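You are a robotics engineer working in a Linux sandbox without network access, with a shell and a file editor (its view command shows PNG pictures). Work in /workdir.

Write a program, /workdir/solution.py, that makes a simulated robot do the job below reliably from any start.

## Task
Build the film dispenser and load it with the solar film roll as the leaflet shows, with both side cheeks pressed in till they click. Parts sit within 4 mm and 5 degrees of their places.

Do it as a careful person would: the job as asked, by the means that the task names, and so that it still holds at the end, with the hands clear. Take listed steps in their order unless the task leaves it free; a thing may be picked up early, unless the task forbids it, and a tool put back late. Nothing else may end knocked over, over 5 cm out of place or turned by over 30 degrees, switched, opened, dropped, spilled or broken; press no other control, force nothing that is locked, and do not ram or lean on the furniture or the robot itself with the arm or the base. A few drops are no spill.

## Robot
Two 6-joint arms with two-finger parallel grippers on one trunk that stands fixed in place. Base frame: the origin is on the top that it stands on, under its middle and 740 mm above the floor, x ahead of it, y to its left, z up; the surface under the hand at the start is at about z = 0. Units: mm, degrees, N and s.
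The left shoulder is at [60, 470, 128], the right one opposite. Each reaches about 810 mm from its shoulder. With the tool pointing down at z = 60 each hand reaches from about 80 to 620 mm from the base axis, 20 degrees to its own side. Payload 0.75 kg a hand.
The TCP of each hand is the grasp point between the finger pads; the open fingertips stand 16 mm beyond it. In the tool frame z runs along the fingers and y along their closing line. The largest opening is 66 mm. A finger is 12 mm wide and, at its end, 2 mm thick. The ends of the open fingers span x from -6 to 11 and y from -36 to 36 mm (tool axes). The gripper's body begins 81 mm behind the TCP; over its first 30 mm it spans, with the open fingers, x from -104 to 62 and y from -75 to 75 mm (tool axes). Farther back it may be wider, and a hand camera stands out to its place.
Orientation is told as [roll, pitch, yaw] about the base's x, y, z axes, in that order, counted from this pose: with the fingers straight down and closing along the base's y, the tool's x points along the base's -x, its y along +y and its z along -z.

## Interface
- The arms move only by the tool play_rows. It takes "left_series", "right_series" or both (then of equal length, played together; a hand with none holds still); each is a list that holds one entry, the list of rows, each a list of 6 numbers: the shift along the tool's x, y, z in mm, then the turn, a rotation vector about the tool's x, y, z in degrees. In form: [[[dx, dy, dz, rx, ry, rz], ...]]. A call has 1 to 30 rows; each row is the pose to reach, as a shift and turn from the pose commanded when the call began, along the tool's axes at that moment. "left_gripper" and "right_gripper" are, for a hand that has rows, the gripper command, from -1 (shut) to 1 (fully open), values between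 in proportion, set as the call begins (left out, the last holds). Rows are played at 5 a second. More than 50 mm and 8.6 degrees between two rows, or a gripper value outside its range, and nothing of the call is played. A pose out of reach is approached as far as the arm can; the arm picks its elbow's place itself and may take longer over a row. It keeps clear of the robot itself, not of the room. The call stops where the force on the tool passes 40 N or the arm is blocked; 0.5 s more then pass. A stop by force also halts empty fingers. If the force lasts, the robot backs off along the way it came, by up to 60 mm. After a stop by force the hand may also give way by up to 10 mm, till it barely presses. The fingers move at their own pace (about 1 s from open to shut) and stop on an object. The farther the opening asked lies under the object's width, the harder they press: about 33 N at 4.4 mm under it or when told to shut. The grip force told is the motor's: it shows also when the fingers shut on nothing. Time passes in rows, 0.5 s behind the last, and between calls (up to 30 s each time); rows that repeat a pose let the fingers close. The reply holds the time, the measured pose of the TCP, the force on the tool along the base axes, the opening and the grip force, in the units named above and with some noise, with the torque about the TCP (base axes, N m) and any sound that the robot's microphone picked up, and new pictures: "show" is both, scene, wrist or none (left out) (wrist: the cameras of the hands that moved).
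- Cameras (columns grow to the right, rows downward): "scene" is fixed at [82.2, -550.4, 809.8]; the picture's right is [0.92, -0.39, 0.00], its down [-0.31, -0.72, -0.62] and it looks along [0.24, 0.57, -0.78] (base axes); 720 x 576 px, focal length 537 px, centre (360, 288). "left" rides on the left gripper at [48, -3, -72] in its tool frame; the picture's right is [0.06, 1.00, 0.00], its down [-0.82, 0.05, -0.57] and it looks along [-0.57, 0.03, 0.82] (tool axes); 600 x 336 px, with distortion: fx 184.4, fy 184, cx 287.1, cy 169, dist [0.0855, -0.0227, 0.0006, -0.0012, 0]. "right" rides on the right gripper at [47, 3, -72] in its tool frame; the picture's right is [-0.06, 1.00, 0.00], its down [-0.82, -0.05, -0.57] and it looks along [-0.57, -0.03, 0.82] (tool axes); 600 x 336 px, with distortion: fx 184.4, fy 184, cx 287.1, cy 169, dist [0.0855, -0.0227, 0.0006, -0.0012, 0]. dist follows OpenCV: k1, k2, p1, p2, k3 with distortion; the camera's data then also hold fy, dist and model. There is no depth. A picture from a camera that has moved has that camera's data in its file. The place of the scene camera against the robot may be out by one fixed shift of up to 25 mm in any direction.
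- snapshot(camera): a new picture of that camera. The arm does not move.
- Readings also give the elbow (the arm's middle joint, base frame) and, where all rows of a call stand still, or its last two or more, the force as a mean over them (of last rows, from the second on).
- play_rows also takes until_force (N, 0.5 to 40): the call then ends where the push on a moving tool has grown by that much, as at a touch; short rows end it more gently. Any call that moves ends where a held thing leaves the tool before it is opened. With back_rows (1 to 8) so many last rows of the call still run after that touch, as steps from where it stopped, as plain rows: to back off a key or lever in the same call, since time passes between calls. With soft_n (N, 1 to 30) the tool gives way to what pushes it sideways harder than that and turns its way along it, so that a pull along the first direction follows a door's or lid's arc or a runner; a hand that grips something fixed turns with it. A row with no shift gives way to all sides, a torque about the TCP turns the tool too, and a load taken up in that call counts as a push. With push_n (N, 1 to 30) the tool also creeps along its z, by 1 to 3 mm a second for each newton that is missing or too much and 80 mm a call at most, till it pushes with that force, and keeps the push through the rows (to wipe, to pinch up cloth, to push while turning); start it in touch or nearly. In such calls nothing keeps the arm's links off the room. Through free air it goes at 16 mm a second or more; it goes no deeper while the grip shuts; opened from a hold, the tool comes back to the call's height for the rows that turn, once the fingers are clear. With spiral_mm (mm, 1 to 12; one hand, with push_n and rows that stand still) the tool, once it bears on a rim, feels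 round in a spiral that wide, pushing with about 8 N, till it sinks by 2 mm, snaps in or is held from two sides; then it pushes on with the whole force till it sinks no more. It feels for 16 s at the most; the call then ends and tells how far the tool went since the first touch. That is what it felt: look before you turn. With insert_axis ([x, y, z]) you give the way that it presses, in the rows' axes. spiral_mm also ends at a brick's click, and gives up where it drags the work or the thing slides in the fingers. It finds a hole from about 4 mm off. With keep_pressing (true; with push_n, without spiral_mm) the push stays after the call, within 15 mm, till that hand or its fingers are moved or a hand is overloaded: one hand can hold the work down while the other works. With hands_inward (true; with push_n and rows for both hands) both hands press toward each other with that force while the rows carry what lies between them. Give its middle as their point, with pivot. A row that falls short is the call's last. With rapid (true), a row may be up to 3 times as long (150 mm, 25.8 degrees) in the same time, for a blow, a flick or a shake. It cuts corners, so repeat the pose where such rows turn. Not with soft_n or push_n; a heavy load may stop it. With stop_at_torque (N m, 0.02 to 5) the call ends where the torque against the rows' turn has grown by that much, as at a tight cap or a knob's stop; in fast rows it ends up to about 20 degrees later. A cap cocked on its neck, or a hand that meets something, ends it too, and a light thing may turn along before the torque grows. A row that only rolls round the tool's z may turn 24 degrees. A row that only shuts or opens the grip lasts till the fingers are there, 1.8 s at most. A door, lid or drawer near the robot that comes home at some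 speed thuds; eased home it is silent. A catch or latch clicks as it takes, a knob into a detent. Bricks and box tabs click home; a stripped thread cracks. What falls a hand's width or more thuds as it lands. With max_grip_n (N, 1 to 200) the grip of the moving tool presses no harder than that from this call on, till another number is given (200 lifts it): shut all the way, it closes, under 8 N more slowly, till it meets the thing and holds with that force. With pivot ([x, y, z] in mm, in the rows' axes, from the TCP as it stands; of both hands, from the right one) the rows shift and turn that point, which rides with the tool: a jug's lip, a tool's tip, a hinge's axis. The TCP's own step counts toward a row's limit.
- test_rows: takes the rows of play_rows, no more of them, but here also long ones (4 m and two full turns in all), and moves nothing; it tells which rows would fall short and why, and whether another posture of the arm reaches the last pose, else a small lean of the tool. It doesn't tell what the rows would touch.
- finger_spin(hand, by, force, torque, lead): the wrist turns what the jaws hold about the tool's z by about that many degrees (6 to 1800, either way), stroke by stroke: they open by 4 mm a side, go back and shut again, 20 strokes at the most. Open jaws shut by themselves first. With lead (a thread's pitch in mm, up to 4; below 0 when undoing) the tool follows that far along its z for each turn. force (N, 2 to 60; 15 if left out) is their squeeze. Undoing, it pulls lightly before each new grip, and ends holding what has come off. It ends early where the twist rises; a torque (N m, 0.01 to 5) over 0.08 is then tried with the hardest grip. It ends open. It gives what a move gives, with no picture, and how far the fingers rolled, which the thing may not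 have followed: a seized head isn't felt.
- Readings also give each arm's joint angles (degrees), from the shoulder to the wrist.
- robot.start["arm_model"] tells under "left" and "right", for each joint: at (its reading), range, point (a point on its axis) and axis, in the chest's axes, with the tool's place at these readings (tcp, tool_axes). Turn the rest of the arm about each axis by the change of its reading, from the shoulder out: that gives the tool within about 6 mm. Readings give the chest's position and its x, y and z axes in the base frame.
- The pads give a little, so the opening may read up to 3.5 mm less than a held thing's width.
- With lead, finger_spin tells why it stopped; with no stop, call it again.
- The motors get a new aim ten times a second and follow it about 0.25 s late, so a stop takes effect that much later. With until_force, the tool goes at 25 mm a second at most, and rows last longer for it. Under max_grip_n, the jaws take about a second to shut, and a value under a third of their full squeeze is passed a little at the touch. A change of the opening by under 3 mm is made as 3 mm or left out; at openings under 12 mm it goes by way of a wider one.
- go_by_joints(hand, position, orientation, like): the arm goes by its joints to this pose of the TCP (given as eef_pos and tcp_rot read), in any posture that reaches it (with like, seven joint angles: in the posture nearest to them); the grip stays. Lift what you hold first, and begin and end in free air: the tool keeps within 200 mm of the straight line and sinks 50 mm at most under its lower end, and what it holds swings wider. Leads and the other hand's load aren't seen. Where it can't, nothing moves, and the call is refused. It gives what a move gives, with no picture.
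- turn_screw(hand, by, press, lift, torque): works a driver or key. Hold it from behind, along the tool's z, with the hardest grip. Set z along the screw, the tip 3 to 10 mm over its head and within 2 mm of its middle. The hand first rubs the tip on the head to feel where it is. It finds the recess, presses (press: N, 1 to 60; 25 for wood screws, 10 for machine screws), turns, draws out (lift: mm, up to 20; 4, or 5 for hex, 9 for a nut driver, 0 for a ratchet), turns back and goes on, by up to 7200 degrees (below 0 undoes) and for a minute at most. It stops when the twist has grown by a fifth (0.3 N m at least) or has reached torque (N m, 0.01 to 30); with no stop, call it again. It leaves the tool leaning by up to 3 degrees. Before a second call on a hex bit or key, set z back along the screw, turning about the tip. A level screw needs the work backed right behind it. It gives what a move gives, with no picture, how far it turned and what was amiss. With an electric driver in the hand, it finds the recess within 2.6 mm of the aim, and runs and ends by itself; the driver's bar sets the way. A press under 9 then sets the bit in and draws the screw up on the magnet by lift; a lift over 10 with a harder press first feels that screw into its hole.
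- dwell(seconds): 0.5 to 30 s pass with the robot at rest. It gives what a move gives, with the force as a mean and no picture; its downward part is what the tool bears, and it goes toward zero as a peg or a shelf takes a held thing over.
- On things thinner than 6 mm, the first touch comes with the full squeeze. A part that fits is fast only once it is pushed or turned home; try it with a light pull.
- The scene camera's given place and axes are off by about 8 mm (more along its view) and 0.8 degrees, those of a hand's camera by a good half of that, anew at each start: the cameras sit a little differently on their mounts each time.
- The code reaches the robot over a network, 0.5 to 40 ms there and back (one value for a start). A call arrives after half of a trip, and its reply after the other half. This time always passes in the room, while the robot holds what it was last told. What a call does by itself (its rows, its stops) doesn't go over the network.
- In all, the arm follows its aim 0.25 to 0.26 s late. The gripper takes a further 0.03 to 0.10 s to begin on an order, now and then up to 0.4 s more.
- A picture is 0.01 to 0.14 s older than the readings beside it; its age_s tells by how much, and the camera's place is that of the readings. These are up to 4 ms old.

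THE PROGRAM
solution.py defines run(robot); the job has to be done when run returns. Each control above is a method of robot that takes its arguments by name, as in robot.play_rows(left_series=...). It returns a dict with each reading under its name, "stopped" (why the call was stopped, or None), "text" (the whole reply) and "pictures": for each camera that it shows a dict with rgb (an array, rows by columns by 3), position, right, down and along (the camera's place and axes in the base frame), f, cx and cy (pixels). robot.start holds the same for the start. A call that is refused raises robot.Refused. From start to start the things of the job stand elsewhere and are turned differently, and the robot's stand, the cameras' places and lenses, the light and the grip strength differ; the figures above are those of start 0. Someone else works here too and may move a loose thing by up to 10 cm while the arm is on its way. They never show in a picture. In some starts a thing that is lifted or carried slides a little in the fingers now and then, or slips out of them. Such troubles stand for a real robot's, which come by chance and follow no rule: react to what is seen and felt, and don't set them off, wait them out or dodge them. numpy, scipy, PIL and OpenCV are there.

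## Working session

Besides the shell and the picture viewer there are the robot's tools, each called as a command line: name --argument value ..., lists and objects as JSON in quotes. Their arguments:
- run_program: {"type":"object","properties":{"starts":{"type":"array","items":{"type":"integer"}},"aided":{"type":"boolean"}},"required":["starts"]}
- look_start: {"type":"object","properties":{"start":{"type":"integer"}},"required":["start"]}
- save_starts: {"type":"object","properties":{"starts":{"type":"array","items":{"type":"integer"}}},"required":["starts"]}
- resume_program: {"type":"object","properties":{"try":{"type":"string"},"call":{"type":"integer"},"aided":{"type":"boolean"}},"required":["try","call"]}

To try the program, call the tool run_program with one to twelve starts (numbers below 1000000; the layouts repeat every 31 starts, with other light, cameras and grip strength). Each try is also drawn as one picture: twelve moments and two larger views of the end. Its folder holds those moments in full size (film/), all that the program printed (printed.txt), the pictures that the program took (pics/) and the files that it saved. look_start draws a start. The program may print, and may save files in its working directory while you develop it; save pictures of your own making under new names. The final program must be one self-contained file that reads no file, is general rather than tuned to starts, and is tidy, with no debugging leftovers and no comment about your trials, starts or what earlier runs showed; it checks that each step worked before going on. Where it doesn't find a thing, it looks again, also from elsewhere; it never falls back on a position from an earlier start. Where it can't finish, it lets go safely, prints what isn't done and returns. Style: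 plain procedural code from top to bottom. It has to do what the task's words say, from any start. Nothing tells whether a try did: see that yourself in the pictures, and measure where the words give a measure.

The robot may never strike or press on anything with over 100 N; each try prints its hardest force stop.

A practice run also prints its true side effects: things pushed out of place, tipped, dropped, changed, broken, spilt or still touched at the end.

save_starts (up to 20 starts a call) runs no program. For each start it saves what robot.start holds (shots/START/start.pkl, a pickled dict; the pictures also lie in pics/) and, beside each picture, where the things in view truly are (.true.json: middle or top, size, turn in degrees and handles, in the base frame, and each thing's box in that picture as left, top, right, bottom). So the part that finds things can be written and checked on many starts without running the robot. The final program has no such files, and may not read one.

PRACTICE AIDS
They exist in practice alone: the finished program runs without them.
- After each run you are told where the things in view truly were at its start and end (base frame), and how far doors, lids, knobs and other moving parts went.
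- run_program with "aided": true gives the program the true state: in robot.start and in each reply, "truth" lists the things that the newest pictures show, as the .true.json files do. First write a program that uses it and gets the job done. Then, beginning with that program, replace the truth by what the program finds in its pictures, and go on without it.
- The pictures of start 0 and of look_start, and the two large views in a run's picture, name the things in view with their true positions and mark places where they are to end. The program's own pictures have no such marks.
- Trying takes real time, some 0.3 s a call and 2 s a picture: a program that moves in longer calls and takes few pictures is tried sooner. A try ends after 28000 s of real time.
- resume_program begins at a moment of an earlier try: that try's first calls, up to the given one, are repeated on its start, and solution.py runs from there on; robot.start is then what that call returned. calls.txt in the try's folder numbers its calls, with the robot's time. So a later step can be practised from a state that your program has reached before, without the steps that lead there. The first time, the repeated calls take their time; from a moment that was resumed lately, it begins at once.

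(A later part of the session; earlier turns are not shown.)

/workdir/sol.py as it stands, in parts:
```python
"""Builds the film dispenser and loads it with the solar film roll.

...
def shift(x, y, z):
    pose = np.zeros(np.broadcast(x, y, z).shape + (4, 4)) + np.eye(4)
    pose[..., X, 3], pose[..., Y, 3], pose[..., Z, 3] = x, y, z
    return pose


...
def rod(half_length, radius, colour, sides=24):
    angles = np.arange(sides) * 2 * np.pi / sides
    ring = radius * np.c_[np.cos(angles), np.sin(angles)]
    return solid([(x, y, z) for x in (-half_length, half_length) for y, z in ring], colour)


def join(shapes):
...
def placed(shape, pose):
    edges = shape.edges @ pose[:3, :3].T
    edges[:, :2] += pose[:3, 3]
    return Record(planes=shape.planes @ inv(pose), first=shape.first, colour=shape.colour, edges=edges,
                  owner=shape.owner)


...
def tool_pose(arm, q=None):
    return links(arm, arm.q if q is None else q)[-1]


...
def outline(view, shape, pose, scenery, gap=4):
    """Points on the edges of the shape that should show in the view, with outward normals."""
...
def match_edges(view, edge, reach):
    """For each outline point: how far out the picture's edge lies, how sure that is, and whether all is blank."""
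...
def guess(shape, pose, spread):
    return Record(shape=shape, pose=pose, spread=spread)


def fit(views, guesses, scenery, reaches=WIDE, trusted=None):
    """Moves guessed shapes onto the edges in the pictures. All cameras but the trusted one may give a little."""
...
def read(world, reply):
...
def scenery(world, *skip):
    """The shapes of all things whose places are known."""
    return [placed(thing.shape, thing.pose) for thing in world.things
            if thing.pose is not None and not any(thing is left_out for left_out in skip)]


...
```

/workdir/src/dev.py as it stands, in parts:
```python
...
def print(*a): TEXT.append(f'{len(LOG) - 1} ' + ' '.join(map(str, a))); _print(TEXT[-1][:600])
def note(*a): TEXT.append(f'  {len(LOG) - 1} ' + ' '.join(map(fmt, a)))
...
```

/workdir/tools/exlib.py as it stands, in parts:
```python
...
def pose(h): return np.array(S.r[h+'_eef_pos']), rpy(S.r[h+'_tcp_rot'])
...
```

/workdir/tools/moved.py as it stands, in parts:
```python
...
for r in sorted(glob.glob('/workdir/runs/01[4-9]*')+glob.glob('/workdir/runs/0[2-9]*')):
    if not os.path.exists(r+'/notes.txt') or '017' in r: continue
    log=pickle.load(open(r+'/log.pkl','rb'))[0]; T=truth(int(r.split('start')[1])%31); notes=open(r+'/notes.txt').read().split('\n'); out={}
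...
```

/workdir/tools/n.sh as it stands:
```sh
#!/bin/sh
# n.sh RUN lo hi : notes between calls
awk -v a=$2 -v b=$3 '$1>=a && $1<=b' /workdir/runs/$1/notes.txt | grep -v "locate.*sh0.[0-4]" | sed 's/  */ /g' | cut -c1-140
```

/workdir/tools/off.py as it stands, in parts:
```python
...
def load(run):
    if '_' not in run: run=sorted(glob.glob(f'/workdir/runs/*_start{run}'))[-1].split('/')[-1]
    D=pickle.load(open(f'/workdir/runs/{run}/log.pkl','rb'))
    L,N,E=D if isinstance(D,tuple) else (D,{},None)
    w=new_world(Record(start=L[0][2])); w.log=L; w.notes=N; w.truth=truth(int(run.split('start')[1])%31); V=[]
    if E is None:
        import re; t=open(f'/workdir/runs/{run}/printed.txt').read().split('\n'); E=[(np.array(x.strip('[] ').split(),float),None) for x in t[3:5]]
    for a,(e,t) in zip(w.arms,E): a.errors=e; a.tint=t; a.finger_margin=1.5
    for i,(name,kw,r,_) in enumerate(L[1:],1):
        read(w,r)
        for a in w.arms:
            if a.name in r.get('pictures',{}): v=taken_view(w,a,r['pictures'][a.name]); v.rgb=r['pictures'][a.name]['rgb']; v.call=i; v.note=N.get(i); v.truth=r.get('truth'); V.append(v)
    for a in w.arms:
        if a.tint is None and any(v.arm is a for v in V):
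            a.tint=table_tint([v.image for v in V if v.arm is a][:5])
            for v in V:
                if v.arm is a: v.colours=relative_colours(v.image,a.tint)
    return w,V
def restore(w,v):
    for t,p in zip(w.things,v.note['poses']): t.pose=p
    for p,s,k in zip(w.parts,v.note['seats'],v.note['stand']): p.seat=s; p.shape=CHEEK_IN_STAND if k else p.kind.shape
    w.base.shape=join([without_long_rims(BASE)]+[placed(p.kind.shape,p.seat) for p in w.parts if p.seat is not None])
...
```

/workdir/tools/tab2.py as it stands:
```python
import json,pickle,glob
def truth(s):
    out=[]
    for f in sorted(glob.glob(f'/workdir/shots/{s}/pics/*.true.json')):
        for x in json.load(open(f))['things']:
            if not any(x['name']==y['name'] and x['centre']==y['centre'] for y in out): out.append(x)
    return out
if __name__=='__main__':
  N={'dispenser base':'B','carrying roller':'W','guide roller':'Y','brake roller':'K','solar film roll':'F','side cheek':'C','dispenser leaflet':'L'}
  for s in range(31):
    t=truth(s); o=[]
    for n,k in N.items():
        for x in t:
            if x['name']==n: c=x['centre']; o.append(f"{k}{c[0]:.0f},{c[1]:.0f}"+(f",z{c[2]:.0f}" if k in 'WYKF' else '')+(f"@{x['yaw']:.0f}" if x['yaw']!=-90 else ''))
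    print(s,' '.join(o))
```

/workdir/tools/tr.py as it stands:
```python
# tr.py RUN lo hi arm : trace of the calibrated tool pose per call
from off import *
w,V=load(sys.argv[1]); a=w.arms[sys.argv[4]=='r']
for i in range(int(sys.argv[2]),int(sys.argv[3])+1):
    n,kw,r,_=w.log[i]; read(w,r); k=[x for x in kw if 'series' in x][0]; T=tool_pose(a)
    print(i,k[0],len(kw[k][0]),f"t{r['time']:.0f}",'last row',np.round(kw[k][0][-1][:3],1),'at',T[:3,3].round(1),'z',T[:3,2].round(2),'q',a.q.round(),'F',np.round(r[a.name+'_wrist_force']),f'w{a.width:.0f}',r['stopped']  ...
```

```bash
cd /workdir/tools; cat > fo.py <<'E'
# fo.py RUNPREFIX.. : true end offset of the film along the base's x, against the program's own figures
from off import *
import re,os
for pre in sys.argv[1:]:
  for d in sorted(glob.glob(f'/workdir/runs/{pre}*')):
    if not os.path.exists(d+'/log.pkl'): continue
    log,N,_=pickle.load(open(d+'/log.pkl','rb')); last={}
    for e in log:
        if e[2].get('pictures'):
            for t in e[2].get('truth') or []: last[t['name']]=t
    if 'solar film roll' not in last: continue
    b=last['dispenser base']; B=[N[k]['poses'][0] for k in sorted(N) if N[k]['poses'][0] is not None][-1]
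    off=(np.array(last['solar film roll']['centre'])-b['centre'])@B[:3,0]
    T=open(d+'/notes.txt').read(); i=T.rfind('PLAN film'); j=T.find('PLAN',i+5); L=[l.split() for l in T[i:j].splitlines() if 'While' not in l]
    get=lambda k:[l for l in L if len(l)>2 and l[1]==k]
    if not get('seated'): continue
    print(d[-11:],f"true {off:5.1f} seen {float(get('seated')[-1][2]):5.1f} drift {np.array(get('in')[-1][2:5],float)@B[:3,0]:5.1f}",'yaw',round(np.degrees(np.arctan2(B[1,0],B[0,0]))),' '.join(get('part')[-1][8:]),'|',' '.join(get('part')[-2][8:]))
E
./py fo.py 020 019 018 2>&1 | cut -c1-220
```

```text
020_start33 true   0.7 seen   0.1 drift   0.4 yaw 20 n144 b4 sh0.74 sup0.69 sd 0.7 0.1 0.7 | n53 b0.0 sh0.65 sup0.74 sd 1.1 1.2 1.2
020_start43 true   0.9 seen  -1.4 drift   0.1 yaw -163 n124 b0 sh0.73 sup0.62 sd 1.1 0.1 0.8 | n60 b0.0 sh0.74 sup0.70 sd 1.0 1.2 1.3
020_start46 true   2.7 seen   1.5 drift   1.8 yaw -7 n144 b0 sh0.71 sup0.60 sd 0.7 0.1 0.7 | n56 b0.0 sh0.67 sup0.73 sd 1.0 1.2 1.3
020_start52 true  -0.4 seen  -0.6 drift   0.2 yaw 10 n140 b0 sh0.71 sup0.72 sd 0.7 0.1 0.7 | n62 b0.0 sh0.78 sup0.81 sd 1.0 1.0 1.3
020_start53 true  -2.8 seen  -3.2 drift  -1.1 yaw -174 n143 b0 sh0.79 sup0.77 sd 0.9 0.1 0.7 | n55 b0.0 sh0.85 sup0.82 sd 1.0 1.1 1.2
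020_start54 true   0.3 seen  -1.4 drift  -0.6 yaw -84 n121 b0 sh0.68 sup0.73 sd 1.2 0.2 0.8 | n51 b0.0 sh0.75 sup0.84 sd 1.0 1.1 1.4
020_start55 true  -0.3 seen   0.2 drift   0.2 yaw 108 n124 b0 sh0.79 sup0.82 sd 1.2 0.1 0.8 | n65 b0.0 sh0.82 sup0.83 sd 1.1 1.3 1.3
020_start56 true  -1.0 seen  -2.4 drift  -0.7 yaw -90 n152 b0 sh0.85 sup0.84 sd 0.7 0.1 0.7 | n62 b0.0 sh0.91 sup0.92 sd 1.1 1.2 1.5
020_start57 true   2.1 seen  -2.8 drift   1.3 yaw 4 n155 b1 sh0.85 sup0.78 sd 1.1 0.1 0.7 | n77 b0.0 sh0.80 sup0.77 sd 1.1 0.9 1.1
020_start58 true   1.7 seen  -0.9 drift   1.3 yaw 33 n145 b1 sh0.71 sup0.67 sd 0.7 0.1 0.7 | n64 b0.0 sh0.84 sup0.80 sd 1.0 1.1 1.4
020_start59 true  -0.9 seen  -3.1 drift  -0.9 yaw -87 n158 b0 sh0.81 sup0.75 sd 0.7 0.1 0.6 | n61 b0.0 sh0.80 sup0.78 sd 1.1 1.1 1.3
020_start60 true   3.2 seen  -0.3 drift   2.0 yaw -86 n133 b0 sh0.75 sup0.71 sd 1.2 0.1 0.7 | n72 b0.0 sh0.79 sup0.77 sd 1.0 1.2 1.3
019_start15 true  -0.2 seen  -0.9 drift   0.3 yaw -7 n164 b1 sh0.79 sup0.70 sd 0.6 0.1 0.6 | n74 b0.0 sh0.80 sup0.79 sd 1.1 1.0 1.1
019_start22 true  -0.8 seen   3.1 drift  -0.5 yaw -174 n143 b0 sh0.72 sup0.82 sd 1.0 0.1 0.6 | n73 b0.0 sh0.85 sup0.82 sd 1.0 1.2 1.2
019_start27 true   0.3 seen   1.0 drift   0.2 yaw 34 n158 b0 sh0.78 sup0.77 sd 0.7 0.1 0.6 | n68 b0.0 sh0.77 sup0.72 sd 1.1 0.8 1.0
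019_start29 true   0.2 seen  -0.7 drift  -1.0 yaw -86 n144 b0 sh0.76 sup0.78 sd 0.7 0.1 0.8 | n69 b0.0 sh0.86 sup0.88 sd 1.1 1.0 1.3
```

```bash
cd /workdir/tools; grep -n -B3 "not where it was" ../runs/020_start56/notes.txt ../runs/020_start57/notes.txt ../runs/019_start26/notes.txt | cut -c8-150; cat st.py; cat moved.py
```

```text
/020_start56/notes.txt-113-  273 seated -0.3 0.0 0.4 0.0 0.3 0.1
/020_start56/notes.txt-114-  277 PLAN film roll right 0 lean/slide/roll 0 0 0 
/020_start56/notes.txt-115-  280 above -2.1 0.5 0.4 -0.0 -0.7 -0.7 n105 b0 sh0.81 sup0.81 sd 1.9 0.1 1.0
/020_start56/notes.txt:116:280 While fitting the film roll: the film roll is not where it was.

/020_start56/notes.txt-120-  291 locate film roll 318.3 -22.2 73.8 -0.0 -0.0 -90.6 n0 b12 sh0.00 sup0.00 sd 12.0 8.0 8.0
/020_start56/notes.txt-121-  292 PLAN film roll right 21 lean/slide/roll 10 0 0 
/020_start56/notes.txt-122-  295 above -3.5 -0.3 -0.9 -0.0 -0.5 -0.3 n101 b0 sh0.84 sup0.83 sd 2.0 0.1 1.0
/020_start56/notes.txt:123:295 While fitting the film roll: the film roll is not where it was.

/020_start56/notes.txt-128-  305 PLAN film roll right 36 lean/slide/roll 0 0 0 
/020_start56/notes.txt-129-  308 above 1.5 -0.2 -0.4 0.0 -0.3 -0.1 n92 b0 sh0.70 sup0.71 sd 2.0 0.1 1.0
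/020_start56/notes.txt-130-  311 above -3.6 -0.4 0.5 0.0 -0.9 -0.3 n99 b0 sh0.79 sup0.78 sd 2.0 0.1 0.7
/020_start56/notes.txt:131:311 While fitting the film roll: the film roll is not where it was.

/020_start56/notes.txt-135-  321 locate film roll 326.4 -22.3 81.9 0.6 0.6 -91.0 n22 b1 sh0.35 sup0.06 sd 12.0 4.5 6.4
/020_start56/notes.txt-136-  322 PLAN film roll right 56 lean/slide/roll 20 0 0 
/020_start56/notes.txt-137-  325 above -2.8 0.1 -0.0 -0.0 -0.6 -0.5 n99 b0 sh0.87 sup0.86 sd 2.3 0.1 0.9
/020_start56/notes.txt:138:325 While fitting the film roll: the film roll is not where it was.

/020_start57/notes.txt-167-  350 PLAN film roll right 0 lean/slide/roll 0 0 0 
/020_start57/notes.txt-168-  353 above 5.5 -1.3 -3.5 0.0 -0.1 -0.4 n98 b0 sh0.78 sup0.77 sd 2.0 0.1 1.1
/020_start57/notes.txt-169-  356 above 1.0 0.1 0.3 0.0 -0.0 0.1 n96 b0 sh0.73 sup0.73 sd 2.2 0.1 0.8
/020_start57/notes.txt:170:356 While fitting the film roll: the film roll is not where it was.

/019_start26/notes.txt-51-  88 locate side cheek 620.0 -352.0 50.0 -119.8 -14.7 -119.8 n0 b22 sh0.00 sup0.00 sd 12.0 8.0 8.0
/019_start26/notes.txt-52-  90 PLAN side cheek right 14 lean/slide/roll 20 0 0 
/019_start26/notes.txt-53-  93 above 3.6 -1.6 -0.3 -0.9 0.4 2.0 n27 b73 sh0.18 sup0.15 sd 0.8 0.3 1.4
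/019_start26/notes.txt:54:93 While fitting the side cheek: the side cheek is not where it was.

/019_start26/notes.txt-248-  538 locate film roll 330.0 -51.8 73.8 -0.0 0.8 3.8 n10 b19.0 sh0.29 sup0.03 sd 1.7 7.1 5.4
/019_start26/notes.txt-249-  540 PLAN film roll right 21 lean/slide/roll 10 0 0 
/019_start26/notes.txt-250-  545 above 4.8 1.2 -2.8 0.0 0.4 0.7 n95 b0 sh0.77 sup0.77 sd 2.3 0.1 1.1
/019_start26/notes.txt:251:545 While fitting the film roll: the film roll is not where it was.
from off import *
def state(run,call):
    w,V=load(run); v=[v for v in V if v.call<=call][-1]; restore(w,v); w.floor=LOW_FLOOR
    for a,l in zip(w.arms,v.note['loads']):
        if l: a.load,a.grip=w.parts[l[0]],l[1]
    read(w,w.log[call][2]); return w,V
def parts_gap(w,arm,q,floor):
    _,_,elbow,_,_,tool=links(arm,q); balls=np.concatenate([carry_balls(elbow,FOREARM_BALLS),carry_balls(tool,hand_balls(arm.width))],-2); c=balls[...,:3]
    R=np.vstack([TRUNK_BALLS,arm_balls(other_arm(w,arm))]); n=len(TRUNK_BALLS)
    d=norm(c[...,None,:]-R[:,:3],axis=-1)-R[:,3]-10-balls[...,3:]
    return dict(floor=(c[...,2]-floor-balls[...,3]).min(-1),trunk=d[...,:n].min((-1,-2)),other=d[...,n:].min((-1,-2)),scen=np.min([(distance_to(s,c)-balls[...,3]).min(-1) for s in scenery(w,arm.load)],0))
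if __name__=='__main__':
    w,V=state('016_start3',331)
    for a in w.arms:
        print(a.name,a.q.round(),tool_pose(a)[:3,3].round(),parts_gap(w,a,a.q,55), route(w,a,TUCKED) is not None)
    a=w.arms[1]; p=joint_path(a,np.array([a.q,np.r_[a.q[0],TUCKED[1:5],a.q[5]],TUCKED]))
    for k,v in parts_gap(w,a,p,55).items(): print(k,v.round())
from off import *
import os
for r in sorted(glob.glob('/workdir/runs/01[4-9]*')+glob.glob('/workdir/runs/0[2-9]*')):
    if not os.path.exists(r+'/notes.txt') or '017' in r: continue
    log=pickle.load(open(r+'/log.pkl','rb'))[0]; T=truth(int(r.split('start')[1])%31); notes=open(r+'/notes.txt').read().split('\n'); out={}
    first={}
    for l in notes:
        if 'PLAN' in l: kind=' '.join(l.split()[2:4])
        if ' shut ' in l: first.setdefault(kind,int(l.split()[0]))
    for i,x in enumerate(log):
        for t in x[2].get('truth') or []:
            k=next((k for k in first if k in t['name']),None)
            if k and i>first[k] and k not in('side cheek','carrying roller'): continue
            d=min(norm(np.subtract(t['centre'],u['centre'])) for u in T if u['name']==t['name']) if any(u['name']==t['name'] for u in T) else 0
            if d>8 and (not k or i<=first[k]): out.setdefault(t['name'],(i,round(d)))
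    if out: print(r[-11:],out)
```

```bash
cd /workdir/tools; cat > t16.py <<'E'
# check_place on rods: what an axial move looks like
from off import *
def gain(views, rod, scenery):
    shifts, scores = np.arange(-120, 121, 4), np.zeros(61)
    for view in views:
        edge = outline(view, placed(rod.shape, np.diag([2.2, 1, 1, 1])), rod.pose, scenery)
        offsets, sure, blank = match_edges(view, edge, 2)
        evidence = (1.0 * ((sure > 0.25) & (abs(offsets) < 1.5)) - blank) * np.minimum(edge.scale, 0.7)
        scores += (abs(edge.points[:, X] - shifts[:, None]) < 120) @ evidence
    gains = scores - scores[shifts == 0] - 0.01 * abs(shifts)
    return shifts[gains.argmax()], gains.max()
for run in sys.argv[2:]:
    w,V=load(run)
    for v in V:
        if not v.note or 'check_place' not in v.note['where']: continue
        restore(w,v); T=tool_pose(v.arm,v.reading+v.arm.errors[:6])
        part=min([p for p in w.parts if p.pose is not None],key=lambda p:norm(np.cross(T[:3,2],p.pose[:3,3]-T[:3,3])))
        if sys.argv[1] not in part.kind.name: continue
        d=norm(part.pose[:3,3]-T[:3,3])
        S=scenery(w,part); s=f'{run[-7:]} {v.call} d{d:.0f}'
        if d<25: continue
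        for dx in (0,-60,-25,25,60):
            f,=fit([v],[guess(part.shape,part.pose@shift(dx,0,0),part.kind.spread_at_rest)],S,(24,16,10,6,3,3),v); g=gain([v],f,S)
            s+=f' | {f.change[0]:3.0f} sh{f.share:.2f} sup{f.support:.2f} b{f.blank:2.0f} {g[0]:4d} {g[1]:4.1f}'
        print(s)
E
./py t16.py film 020_start56 020_start57 020_start33 020_start43 020_start46 020_start52 020_start53 020_start54 020_start55 020_start58 020_start59 020_start60
```

```text
start56 280 d72 |  -2 sh0.81 sup0.81 b 0   16  2.9 |   4 sh0.87 sup0.00 b 3   76 10.4 |  19 sh0.89 sup0.89 b 0   16  2.4 | -18 sh0.78 sup0.75 b 0   16  0.9 |   0 sh0.56 sup0.00 b20  -32  2.2
start56 295 d72 |  -4 sh0.84 sup0.83 b 0   28  3.3 |   6 sh0.81 sup0.08 b 1   76  9.7 |  17 sh0.90 sup0.89 b 0   28  2.9 |  -2 sh0.59 sup0.01 b 2    4  0.4 |   0 sh0.60 sup0.05 b 8    0  0.0
start56 308 d71 |   2 sh0.70 sup0.71 b 0   16  2.8 |   4 sh0.82 sup0.00 b 1   76  9.3 |  20 sh0.76 sup0.76 b 0   16  1.7 | -17 sh0.71 sup0.73 b 0   24  2.5 |  -0 sh0.54 sup0.00 b19  -32  2.7
start56 311 d44 |  -4 sh0.79 sup0.78 b 0   28  3.5 |   3 sh0.82 sup0.22 b 0   76  3.8 |  17 sh0.84 sup0.83 b 0   28  2.9 | -10 sh0.62 sup0.14 b 0   16  1.4 |  -0 sh0.56 sup0.00 b10  -16  0.3
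start56 325 d71 |  -3 sh0.87 sup0.86 b 0   28  3.2 |   5 sh0.70 sup0.20 b 2   80 11.4 |  16 sh0.87 sup0.86 b 0   28  2.1 |  -2 sh0.59 sup0.00 b 2   16  0.6 |   0 sh0.50 sup0.05 b 8    0  0.0
start56 339 d71 |  -2 sh0.85 sup0.84 b 0   16  1.9 |   5 sh0.85 sup0.08 b 3   80  9.0 |  18 sh0.91 sup0.90 b 0   16  2.6 |  -9 sh0.62 sup0.08 b 1   16  1.2 |   0 sh0.57 sup0.00 b16  -32  1.0
start56 342 d45 |   0 sh0.00 sup0.00 b 0    0  0.0 |   0 sh0.00 sup0.00 b 0    0  0.0 |   0 sh0.00 sup0.00 b 0    0  0.0 |   0 sh0.00 sup0.00 b 0    0  0.0 |   0 sh0.00 sup0.00 b 0    0  0.0
start57 353 d72 |   5 sh0.78 sup0.77 b 0    8  1.1 |   4 sh0.91 sup0.18 b 5   60 10.2 |  21 sh0.84 sup0.42 b 0    8  1.8 | -14 sh0.82 sup0.82 b 0    8  1.0 |   0 sh0.52 sup0.00 b33  -40  5.7
start57 356 d44 |   1 sh0.73 sup0.73 b 0   16  2.8 |   5 sh0.80 sup0.04 b 0   76  3.8 |  20 sh0.66 sup0.66 b 0    8  1.9 | -14 sh0.69 sup0.21 b 1   16  2.6 |   0 sh0.56 sup0.00 b28  -32  4.8
start57 373 d72 |   5 sh0.77 sup0.77 b 0    8  1.4 |   3 sh0.90 sup0.11 b 3   56  8.5 |  10 sh0.69 sup0.02 b 0   28  2.4 | -11 sh0.76 sup0.34 b 0    8  1.8 |   0 sh0.56 sup0.00 b30  -32  3.3
start57 377 d44 |   2 sh0.66 sup0.65 b 0   16  2.2 |  -1 sh0.81 sup0.06 b 0   36  3.7 |   1 sh0.62 sup0.11 b 0   48  5.0 | -10 sh0.63 sup0.08 b 0    8  0.8 |  -0 sh0.48 sup0.00 b22  -32  3.2
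start33 358 d72 |   6 sh0.75 sup0.75 b 0    8  2.2 |   5 sh0.84 sup0.15 b 4   68  8.0 |  -8 sh0.87 sup0.24 b 2   60  2.8 | -10 sh0.72 sup0.14 b 0    8  1.5 |   5 sh0.48 sup0.10 b29  -40  2.0
start33 361 d44 |   0 sh0.70 sup0.38 b 0   16  2.8 |   3 sh0.73 sup0.15 b 1   68  9.2 |  -5 sh0.69 sup0.05 b 2   48  4.9 |  -0 sh0.62 sup0.00 b 1    0  0.0 |   0 sh0.51 sup0.29 b12   -8  0.4
start43 335 d71 |  -7 sh0.84 sup0.83 b 0   -8  1.1 |  -0 sh0.61 sup0.00 b18   32  3.7 |  12 sh0.86 sup0.87 b 0   -8  1.5 |  -3 sh0.75 sup0.13 b 0  -36  3.4 |  -7 sh0.91 sup0.20 b 4  -68 10.7
start43 338 d45 |  -2 sh0.66 sup0.44 b 0  -16  2.2 |   1 sh0.52 sup0.00 b23   32  2.6 |   0 sh0.59 sup0.00 b 5    0  0.0 | -15 sh0.72 sup0.64 b 0  -16  1.8 |   2 sh0.92 sup0.33 b 2  -80  3.9
start46 331 d71 |  -6 sh0.81 sup0.28 b 2    4  1.2 |   4 sh0.82 sup0.14 b 0   56  7.6 |   0 sh0.81 sup0.20 b 2   16  3.8 |  -0 sh0.67 sup0.00 b 8    0  0.0 |   0 sh0.55 sup0.00 b17  -32  4.6
start46 337 d45 |   0 sh0.69 sup0.00 b 1   36  0.2 |  -0 sh0.72 sup0.32 b 1   56  4.3 |  -7 sh0.73 sup0.14 b 1   68  4.6 |  -1 sh0.61 sup0.06 b 0   16  0.9 |   0 sh0.52 sup0.00 b 9  -16  1.7
start52 343 d71 |   5 sh0.79 sup0.79 b 4    8  1.0 |   2 sh0.81 sup0.07 b 7   76  9.3 |  24 sh0.77 sup0.61 b 4   -8  0.5 | -14 sh0.80 sup0.82 b 2    8  1.5 |   2 sh0.46 sup0.06 b62  -40  6.8
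start52 346 d43 |   4 sh0.63 sup0.62 b 7   16  2.1 |   5 sh0.68 sup0.10 b 3   76  3.8 |  17 sh0.60 sup0.18 b10  -16  1.2 | -12 sh0.73 sup0.45 b 4   16  1.9 |  -0 sh0.48 sup0.00 b48  -32  4.5
start53 314 d72 |   5 sh0.86 sup0.76 b 0    8  0.5 |   7 sh0.89 sup0.11 b 5   68  9.0 |   9 sh0.81 sup0.10 b 0   28  3.3 | -14 sh0.86 sup0.79 b 0    0  0.0 |  -0 sh0.56 sup0.14 b55  -48  6.9
start53 318 d44 |   4 sh0.76 sup0.76 b 0   16  1.5 |  10 sh0.89 sup0.16 b 1   68  5.1 |  21 sh0.70 sup0.65 b 1    0  0.0 | -13 sh0.78 sup0.46 b 0   16  1.9 |  -3 sh0.59 sup0.56 b29  -28  3.0
start54 366 d73 |   1 sh0.75 sup0.24 b 0    4  0.3 |   5 sh0.72 sup0.27 b 1   76  6.3 |  -1 sh0.81 sup0.34 b 2   48  4.1 |  -3 sh0.70 sup0.06 b 2    4  0.3 |   0 sh0.55 sup0.00 b 9   -8  0.2
start54 371 d43 |   0 sh0.00 sup0.00 b 0    0  0.0 |   0 sh0.00 sup0.00 b 0    0  0.0 |   0 sh0.00 sup0.00 b 0    0  0.0 |   0 sh0.00 sup0.00 b 0    0  0.0 |   0 sh0.00 sup0.00 b 0    0  0.0
start55 283 d72 |   4 sh0.79 sup0.79 b 0    8  1.6 |   3 sh0.88 sup0.04 b 5   68  3.7 |   4 sh0.72 sup0.06 b 4   36  3.1 | -14 sh0.87 sup0.87 b 0    8  1.5 |   0 sh0.51 sup0.14 b56  -48  6.2
start55 286 d44 |  -5 sh0.77 sup0.78 b 1   28  2.5 |   3 sh0.85 sup0.09 b 3   76  6.2 |   3 sh0.73 sup0.11 b 0   44  3.9 |  -0 sh0.66 sup0.00 b 6    0  0.0 |   1 sh0.51 sup0.14 b40  -32  5.2
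start58 370 d72 |   4 sh0.80 sup0.78 b 0   24  2.5 |   6 sh0.82 sup0.04 b 4   80  9.9 |   0 sh0.79 sup0.46 b 2   56  4.5 | -12 sh0.75 sup0.56 b 0   24  1.8 |   1 sh0.45 sup0.06 b26   -8  2.0
start58 374 d43 |  -0 sh0.78 sup0.28 b 0   44  1.7 |   4 sh0.81 sup0.14 b 1   80  8.4 |   0 sh0.80 sup0.01 b 1   48  3.7 |  -0 sh0.69 sup0.00 b 5    4  0.5 |   1 sh0.47 sup0.03 b38  -16  1.7
start59 314 d72 |  -4 sh0.73 sup0.26 b 0    4  0.6 |  13 sh0.95 sup0.65 b 0   48  7.6 | -16 sh0.79 sup0.65 b 0   48  7.9 |  -0 sh0.59 sup0.00 b 4    0  0.0 |  -0 sh0.52 sup0.29 b 8  -20  1.2
start59 320 d45 |   0 sh0.61 sup0.00 b 2    0  0.0 |  11 sh0.72 sup0.53 b 0   44  6.5 | -10 sh0.79 sup0.73 b 0   36  1.6 |   0 sh0.55 sup0.00 b 2    0  0.0 |   0 sh0.55 sup0.00 b 7  -20  1.2
start60 318 d72 |   5 sh0.81 sup0.67 b 0   16  1.0 |   2 sh0.80 sup0.03 b 4   88 14.4 |  22 sh0.80 sup0.80 b 0   48  3.1 | -15 sh0.84 sup0.65 b 0   16  1.5 |   0 sh0.70 sup0.00 b 7  -28  1.2
start60 321 d44 |   0 sh0.00 sup0.00 b 0    0  0.0 |   0 sh0.00 sup0.00 b 0    0  0.0 |   0 sh0.00 sup0.00 b 0    0  0.0 |   0 sh0.00 sup0.00 b 0    0  0.0 |   0 sh0.00 sup0.00 b 0    0  0.0
```

```bash
cd /workdir/tools; ./n.sh 020_start55 195 225; ./py tr.py 020_start55 205 213 l | cut -c1-230; ./py tr.py 020_start55 205 213 r | cut -c1-230; echo; ./n.sh 020_start54 385 420; ./py tr.py 020_start54 402 408 r | cut -c1-230; ./py tr.py 020_start54 402 408 l | cut -c1-230
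```

```text
 195 above -0.5 0.1 -1.1 0.0 0.1 0.0 n110 b0 sh0.80 sup0.77 sd 4.2 0.1 0.6
 196 shut 21.0 -2.0 -0.1 -0.8 0.2 -0.1 0.2
 203 part 0.2 0.0 -0.0 0.0 0.0 0.0 n128 b0 sh0.96 sup0.73 sd 1.1 0.1 0.4
 203 base -0.2 -0.0 0.0 -0.0 0.0 -0.0 n279 b0 sh0.85 sup0.85 sd 0.9 0.3 0.6
 203 miss 6.0 -0.5 5.4 -0.2 0.4 -0.0
 209 part -0.1 -0.0 0.0 0.0 -0.0 -0.0 n135 b0 sh0.99 sup0.99 sd 1.1 0.1 0.4
 209 base 0.1 0.0 0.0 0.0 0.0 0.0 n266 b0 sh0.86 sup0.85 sd 0.9 0.3 0.6
 209 miss -1.4 -1.3 -2.3 0.1 -0.1 -0.3
211 While fitting the carrying roller: something is in the way of the left hand.
 222 part 0.0 -0.0 0.0 -0.0 -0.0 -0.0 n186 b0 sh0.87 sup0.57 sd 0.9 0.1 0.3
 222 base -0.0 -0.0 0.1 -0.0 -0.0 -0.0 n356 b0 sh0.88 sup0.83 sd 0.9 0.3 0.5
 222 miss -0.9 -1.3 0.3 -0.3 0.0 -0.3
205 l 4 t523 last row [-2.6  0.1 -3.9] at [ 377.9 -109.7  159.8] z [ 0.42 -0.48 -0.77] q [-64.  40.  52.  12.  51.   9.] F [  5. -10.  -0.] w21 
206 l 4 t524 last row [ 0.3 -0.3 -1.2] at [ 378.  -107.8  160. ] z [ 0.42 -0.47 -0.78] q [-64.  40.  51.  13.  52.   9.] F [-1.  3. -4.] w21 
207 l 4 t526 last row [-1.2 -1.1 -0.2] at [ 376.7 -108.9  157.6] z [ 0.42 -0.48 -0.77] q [-64.  40.  52.  13.  51.   9.] F [-1.  0. -5.] w21 
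208 l 1 t527 last row [-0.  0. -0.] at [ 376.5 -108.6  157.8] z [ 0.42 -0.47 -0.78] q [-64.  40.  52.  13.  51.   9.] F [-0.  3. -4.] w21 
209 r 1 t527 last row [-0.  0.  0.] at [ 376.3 -108.5  158.2] z [ 0.42 -0.47 -0.78] q [-64.  40.  52.  13.  51.   9.] F [-1.  2. -4.] w21 
210 l 7 t530 last row [10.3 -6.2 14.4] at [ 376.7 -108.6  145.5] z [ 0.42 -0.48 -0.77] q [-64.  40.  55.  13.  48.   8.] F [-3.  5. -3.] w21 
211 l 5 t532 last row [ 0. -0.  0.] at [ 377.1 -108.6  146.5] z [ 0.42 -0.48 -0.77] q [-64.  40.  54.  13.  48.   8.] F [-3.  5. -2.] w21 
212 r 15 t536 last row [  92.7 -213.5  -70.7] at [ 377.  -109.   147.2] z [ 0.42 -0.48 -0.77] q [-64.  40.  54.  13.  48.   8.] F [-1.  4. -3.] w21 
213 l 6 t537 last row [-19.8  12.  -27.7] at [ 377.5 -109.2  180.8] z [ 0.43 -0.48 -0.76] q [-64.  39.  49.  13.  54.   9.] F [ 1. -1. -3.] w21 
205 l 4 t523 last row [-2.6  0.1 -3.9] at [ 274.  -238.2  306. ] z [ 0.39  0.44 -0.81] q [ 46. -30. 110.   2.  64.  -2.] F [ 1.  0. -1.] w66 
206 l 4 t524 last row [ 0.3 -0.3 -1.2] at [ 274.  -238.2  306. ] z [ 0.39  0.44 -0.81] q [ 46. -30. 110.   2.  64.  -2.] F [ 1.  1. -0.] w66 
207 l 4 t526 last row [-1.2 -1.1 -0.2] at [ 274.2 -238.1  306.4] z [ 0.39  0.44 -0.81] q [ 46. -30. 110.   2.  64.  -2.] F [ 1. -0.  0.] w66 
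208 l 1 t527 last row [-0.  0. -0.] at [ 274.2 -238.1  306.4] z [ 0.39  0.44 -0.81] q [ 46. -30. 110.   2.  64.  -2.] F [ 1.  1. -0.] w66 
209 r 1 t527 last row [-0.  0.  0.] at [ 274.1 -238.1  306.5] z [ 0.39  0.44 -0.81] q [ 46. -30. 110.   2.  64.  -2.] F [1. 1. 0.] w66 
210 l 7 t530 last row [10.3 -6.2 14.4] at [ 274.1 -238.1  306.6] z [ 0.39  0.44 -0.81] q [ 46. -30. 110.   1.  64.  -2.] F [-0.  0.  0.] w66 
211 l 5 t532 last row [ 0. -0.  0.] at [ 274.1 -238.1  306.6] z [ 0.39  0.44 -0.81] q [ 46. -30. 110.   1.  64.  -2.] F [0. 0. 0.] w66 
212 r 15 t536 last row [  92.7 -213.5  -70.7] at [ 361.2 -469.9  308.5] z [ 0.08  0.01 -1.  ] q [ -0. -12.  88.   0. 100.  -0.] F [-2.  0. -2.] w66 
213 l 6 t537 last row [-19.8  12.  -27.7] at [ 361.2 -469.9  308.6] z [ 0.08  0.01 -1.  ] q [ -0. -12.  88.   0. 100.  -0.] F [-2.  0. -2.] w66 

 387 part 0.1 0.0 0.1 -0.0 -0.0 0.1 n57 b0.0 sh0.80 sup0.81 sd 1.4 1.3 1.4
 387 base 0.1 -0.3 0.0 -0.2 -0.0 -0.0 n377 b0.0 sh0.86 sup0.82 sd 1.2 1.2 1.1
 387 miss 0.8 -1.5 6.6 -0.4 -0.6 0.2
 393 part 0.1 0.1 0.5 -0.0 0.0 0.0 n55 b0.0 sh0.79 sup0.79 sd 1.3 1.3 1.4
 393 base 0.1 -0.2 0.3 -0.2 -0.0 0.0 n379 b0.0 sh0.87 sup0.82 sd 1.2 1.2 1.1
 393 miss 0.1 -0.5 5.7 -0.0 -0.0 -0.3
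 399 part -0.1 -0.2 -0.0 -0.0 0.1 -0.1 n51 b0.0 sh0.75 sup0.76 sd 1.4 1.3 1.5
 399 base 0.1 -0.3 0.1 -0.2 -0.0 0.0 n379 b0.0 sh0.87 sup0.84 sd 1.2 1.2 1.1
 399 miss -1.0 0.2 -3.4 0.5 0.5 -0.3
 402 part 0.0 -0.2 0.0 -0.0 0.1 0.0 n49 b0.0 sh0.75 sup0.76 sd 1.2 1.3 1.6
 402 base 0.1 -0.3 0.1 -0.2 -0.0 0.0 n367 b0.0 sh0.86 sup0.81 sd 1.1 1.1 1.1
 402 miss 0.3 1.0 0.4 -0.5 0.2 0.2
406 While fitting the film roll: something is in the way of the right hand.
 418 part -0.0 -0.1 0.0 0.0 -0.0 -0.1 n56 b0.0 sh0.78 sup0.76 sd 1.2 1.1 1.3
 418 base 0.1 -0.4 0.5 -0.2 -0.0 0.0 n341 b0.0 sh0.84 sup0.69 sd 1.2 1.1 1.1
 418 miss -3.4 4.0 -6.5 -0.7 0.4 -0.4
402 l 1 t951 last row [0. 0. 0.] at [314.6 112.4 166.3] z [ 0.04  0.51 -0.86] q [ 63.  41.  45.  12.  66. -36.] F [ 1.  0. -4.] w53 
403 r 7 t954 last row [ 9.9  1.5 16.2] at [314.9 112.2 149.1] z [ 0.05  0.52 -0.85] q [ 63.  40.  50.  13.  61. -37.] F [-3. -6. -4.] w53 
404 r 7 t956 last row [10.2  1.1 16.4] at [313.8 112.4 129.3] z [ 0.04  0.52 -0.85] q [ 63.  40.  54.  14.  57. -38.] F [ 3.  6. -3.] w53 
405 r 7 t958 last row [10.3  1.1 16.4] at [313.1 111.4 114.5] z [ 0.04  0.52 -0.85] q [ 63.  40.  57.  14.  55. -39.] F [-4. -7. -4.] w53 
406 r 5 t960 last row [0. 0. 0.] at [314.1 112.6 115.3] z [ 0.05  0.52 -0.85] q [ 63.  40.  57.  14.  54. -39.] F [-1. -2. -3.] w53 
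407 l 16 t964 last row [ 52.6 325.   14.2] at [314.1 112.6 115.3] z [ 0.05  0.52 -0.85] q [ 63.  40.  56.  14.  55. -39.] F [-2. -0. -4.] w53 
408 r 9 t966 last row [-35.5  -3.3 -56.3] at [313.7 111.5 178.8] z [ 0.05  0.53 -0.85] q [ 63.  39.  46.  12.  65. -36.] F [-4. -7. -6.] w53 
402 l 1 t951 last row [0. 0. 0.] at [171.  200.1 283.8] z [ 0.5  -0.26 -0.83] q [-87. -26. 111.  29.  78. -48.] F [ 0. -0. -0.] w66 
403 r 7 t954 last row [ 9.9  1.5 16.2] at [171.  200.1 283.8] z [ 0.5  -0.26 -0.83] q [-87. -26. 111.  30.  78. -48.] F [ 0.  0. -1.] w66 
404 r 7 t956 last row [10.2  1.1 16.4] at [171.  200.1 283.8] z [ 0.5  -0.26 -0.83] q [-87. -26. 111.  30.  78. -48.] F [0. 1. 1.] w66 
405 r 7 t958 last row [10.3  1.1 16.4] at [171.  200.  283.9] z [ 0.5  -0.26 -0.83] q [-87. -26. 111.  30.  78. -48.] F [-0. -0.  0.] w66 
406 r 5 t960 last row [0. 0. 0.] at [171.1 200.  283.9] z [ 0.5  -0.26 -0.83] q [-87. -26. 111.  30.  78. -48.] F [-1. -1.  0.] w66 
407 l 16 t964 last row [ 52.6 325.   14.2] at [361.9 472.1 310.1] z [ 0.07  0.   -1.  ] q [  0. -12.  87.   0. 100.   1.] F [-1.  0. -2.] w66 
408 r 9 t966 last row [-35.5  -3.3 -56.3] at [362.  472.1 310.4] z [ 0.07  0.   -1.  ] q [  0. -12.  87.   0. 100.   1.] F [-1.  0. -2.] w66 
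```

```bash
cd /workdir/tools; cat plan.py; grep -h "While\|Giving" ../runs/020*/notes.txt | sed 's/^[0-9]* //' | cut -c1-130 | sort | uniq -c | sort -rn
```

```text
from off import *
for s in (map(int,sys.argv[1:]) if sys.argv[1:] else range(31)):
    w=new_world(Record(start=pickle.load(open(f'/workdir/shots/{s}/start.pkl','rb')))); w.truth=truth(s); t=time.time()
    for a in w.arms: a.q=TUCKED*1.
    w.base.pose=true_poses(w,'base')[0]; w.leaflet.pose=true_poses(w,'leaflet')[0]; used={}
    for p in w.parts:
        k=used[p.kind.name]=used.get(p.kind.name,-1)+1; p.pose=true_poses(w,p.kind.name)[k]
    out=[]
    for kind,seats in STEPS:
      sh=SHOULDERS['right' if kind is SIDE_CHEEK else 'left']
      for seat in sorted(seats,key=lambda seat:-norm((w.base.pose@seat)[:3,3]-sh)):
        for _ in range(3):
            try:
                pl=choose_plan(w,kind,seat); p=pl.part; n=(pl.lean,pl.along,pl.take.turn,pl.take.turn)
                ro=lambda m:int(round(np.degrees(np.arcsin(m[2,1]))))
                out.append(f'{pl.arm.name[0]}{pl.cost:.0f}'+(f'({n[0]},{n[1]},{ro(n[2])},{ro(n[3])})' if pl.cost>25 or kind is FILM else '')+'>'*(is_spare(kind,pl.seat)))
                if not is_spare(kind,pl.seat): break
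                p.pose=w.base.pose@pl.seat
            except Trouble: out.append('NONE'); p=next(p for p in w.parts if p.kind is kind and p.seat is None); break
        p.pose=None; p.seat=seat; w.base.shape=join([w.base.shape,placed(kind.shape,seat)])
    print(s,*out,f'{time.time()-t:.0f}s')
      5 While fitting the film roll: the film roll is not where it was.
      2 While fitting the guide roller: the guide roller was not seen to sit in its seat.
      1 While fitting the side cheek: the right hand was stopped: stopped in row 10 (right hand): the held thing left the tool; the comman
      1 While fitting the guide roller: the right hand has no clear way.
      1 While fitting the guide roller: the left hand was stopped: stopped in row 6 (left hand): the held thing left the tool; the command
      1 While fitting the guide roller: the left hand was stopped: stopped in row 18 (left hand): the held thing left the tool; the comman
      1 While fitting the film roll: the film roll was not seen to sit in its seat.
      1 While fitting the film roll: something is in the way of the right hand.
      1 While fitting the carrying roller: the left hand was stopped: stopped in row 9 (left hand): the held thing left the tool; the comm
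      1 While fitting the carrying roller: the carrying roller is not where it was.
      1 While fitting the carrying roller: something is in the way of the left hand.
      1 While fitting the brake roller: the right hand was stopped: stopped in row 7 (right hand): the held thing left the tool; the comma
      1 While fitting the brake roller: the right hand was stopped: stopped in row 6 (right hand): the held thing left the tool; the comma
      1 While fitting the brake roller: the right hand was stopped: stopped in row 5 (right hand): the force on the tool passed its limit 
      1 While fitting the brake roller: the right hand was stopped: stopped in row 10 (right hand): the held thing left the tool; the comm
      1 While fitting the brake roller: the left hand was stopped: stopped in row 7 (left hand): the held thing left the tool; the command
      1 While fitting the brake roller: the left hand was stopped: stopped in row 6 (left hand): the held thing left the tool; the command
      1 While fitting the brake roller: the brake roller was not seen to sit in its seat.
      1 While fitting the brake roller: the brake roller cannot be made out in the hand.
```

```bash
cd /workdir/tools; cat > ms.py <<'E'
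# ms.py RUNPREFIX : line-up misses after a settle, by kind
import sys,glob,numpy as np,collections
np.set_printoptions(precision=1,suppress=True,linewidth=190)
D=collections.defaultdict(list); I=collections.defaultdict(list)
for pre in sys.argv[1:]:
  for f in sorted(glob.glob(f'/workdir/runs/{pre}*/notes.txt')):
    first=True
    for l in open(f):
        t=l.split()
        if len(t)<3: continue
        if t[1]=='PLAN': kind=t[2]; first=True
        if t[1]=='While': first=True
        if t[1]=='miss':
            if not first: D[kind].append(np.array(t[2:8],float))
            first=False
        if t[1]=='in': I[kind].append(np.array(t[2:5],float))
for k,v in D.items(): v=np.array(v); print(k,len(v),'mean',v.mean(0),'sd',v.std(0),'max',abs(v).max(0))
for k,v in I.items(): v=np.array(v); print('in',k,len(v),'mean',v.mean(0),'sd',v.std(0),'max',abs(v).max(0))
E
./py ms.py 020 019; ./py - <<'E'
from off import *
for run in ['020_start54','020_start56','020_start57']:
    log=pickle.load(open(f'/workdir/runs/{run}/log.pkl','rb'))[0]
    for lo,hi,n in ((45,60,'film'),(18,24,'roller'),(24,30,'cheek'),(60,70,'empty')):
        F=[e[2][a+'_wrist_force'] for e in log for a in('left','right') if lo<e[2][a+'_gripper_width']<hi and e[2][a+'_eef_pos'][2]>150]
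        print(run,n,len(F),np.mean(F,0),np.std(F,0))
E
```

```text
side 77 mean [0.  0.  0.2 0.  0.  0. ] sd [0.8 0.8 1.5 0.2 0.3 0.2] max [2.9 2.7 5.1 0.5 0.8 0.6]
carrying 96 mean [ 0.1  0.  -0.   0.  -0.  -0. ] sd [0.9 1.3 1.9 0.2 0.3 0.2] max [2.7 3.7 7.2 0.6 1.6 0.8]
guide 56 mean [ 0.1 -0.2  0.2  0.  -0.   0. ] sd [1.  0.8 1.3 0.2 0.3 0.2] max [2.4 2.  2.9 0.7 0.8 0.5]
film 41 mean [ 0.  -0.1  0.3 -0.  -0.  -0.1] sd [0.9 1.1 2.  0.2 0.5 0.4] max [2.  2.4 6.6 0.5 1.1 1.2]
brake 47 mean [-0.   0.1 -0.1  0.   0.1  0. ] sd [0.8 0.9 2.1 0.2 0.4 0.2] max [2.  3.1 5.2 0.5 1.6 1.1]
in carrying 36 mean [ 0.3 -0.1  1.9] sd [0.8 0.7 3.4] max [ 2.8  1.7 15.4]
in guide 26 mean [0.3 0.  1.5] sd [0.9 0.5 3.2] max [ 2.1  1.5 13. ]
in film 16 mean [0.8 0.4 0.9] sd [0.5 0.9 0.9] max [1.9 1.9 2.5]
in brake 17 mean [ 0.4 -0.2  1.3] sd [0.9 0.5 3. ] max [ 2.4  1.1 12.9]
in side 4 mean [0.5 0.9 0. ] sd [0.8 1.  0.8] max [1.8 2.5 1.1]
020_start54 film 60 [-0.2  -0.53 -3.44] [3.1  5.11 1.87]
020_start54 roller 54 [ 0.08 -0.29 -2.18] [1.9  2.6  1.64]
020_start54 cheek 8 [ 2.06  1.35 -0.98] [1.03 2.9  0.98]
020_start54 empty 622 [ 0.07  0.02 -0.17] [1.41 1.96 1.29]
020_start56 film 22 [-0.86 -1.5  -3.42] [1.83 3.1  1.61]
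020_start56 roller 30 [ 1.34 -2.36 -0.87] [2.55 4.1  1.65]
020_start56 cheek 4 [-2.03 -0.9  -1.55] [2.22 2.06 2.41]
020_start56 empty 578 [ 0.06  0.05 -0.19] [1.56 1.67 1.35]
020_start57 film 16 [-0.45 -0.01 -3.66] [2.18 2.83 1.5 ]
020_start57 roller 48 [-0.21  0.39 -2.09] [2.16 4.13 1.57]
020_start57 cheek 3 [ 0.57 -0.67 -1.47] [2.67 2.09 1.44]
020_start57 empty 571 [ 0.3  -0.05 -0.25] [1.52 1.52 1.22]
```

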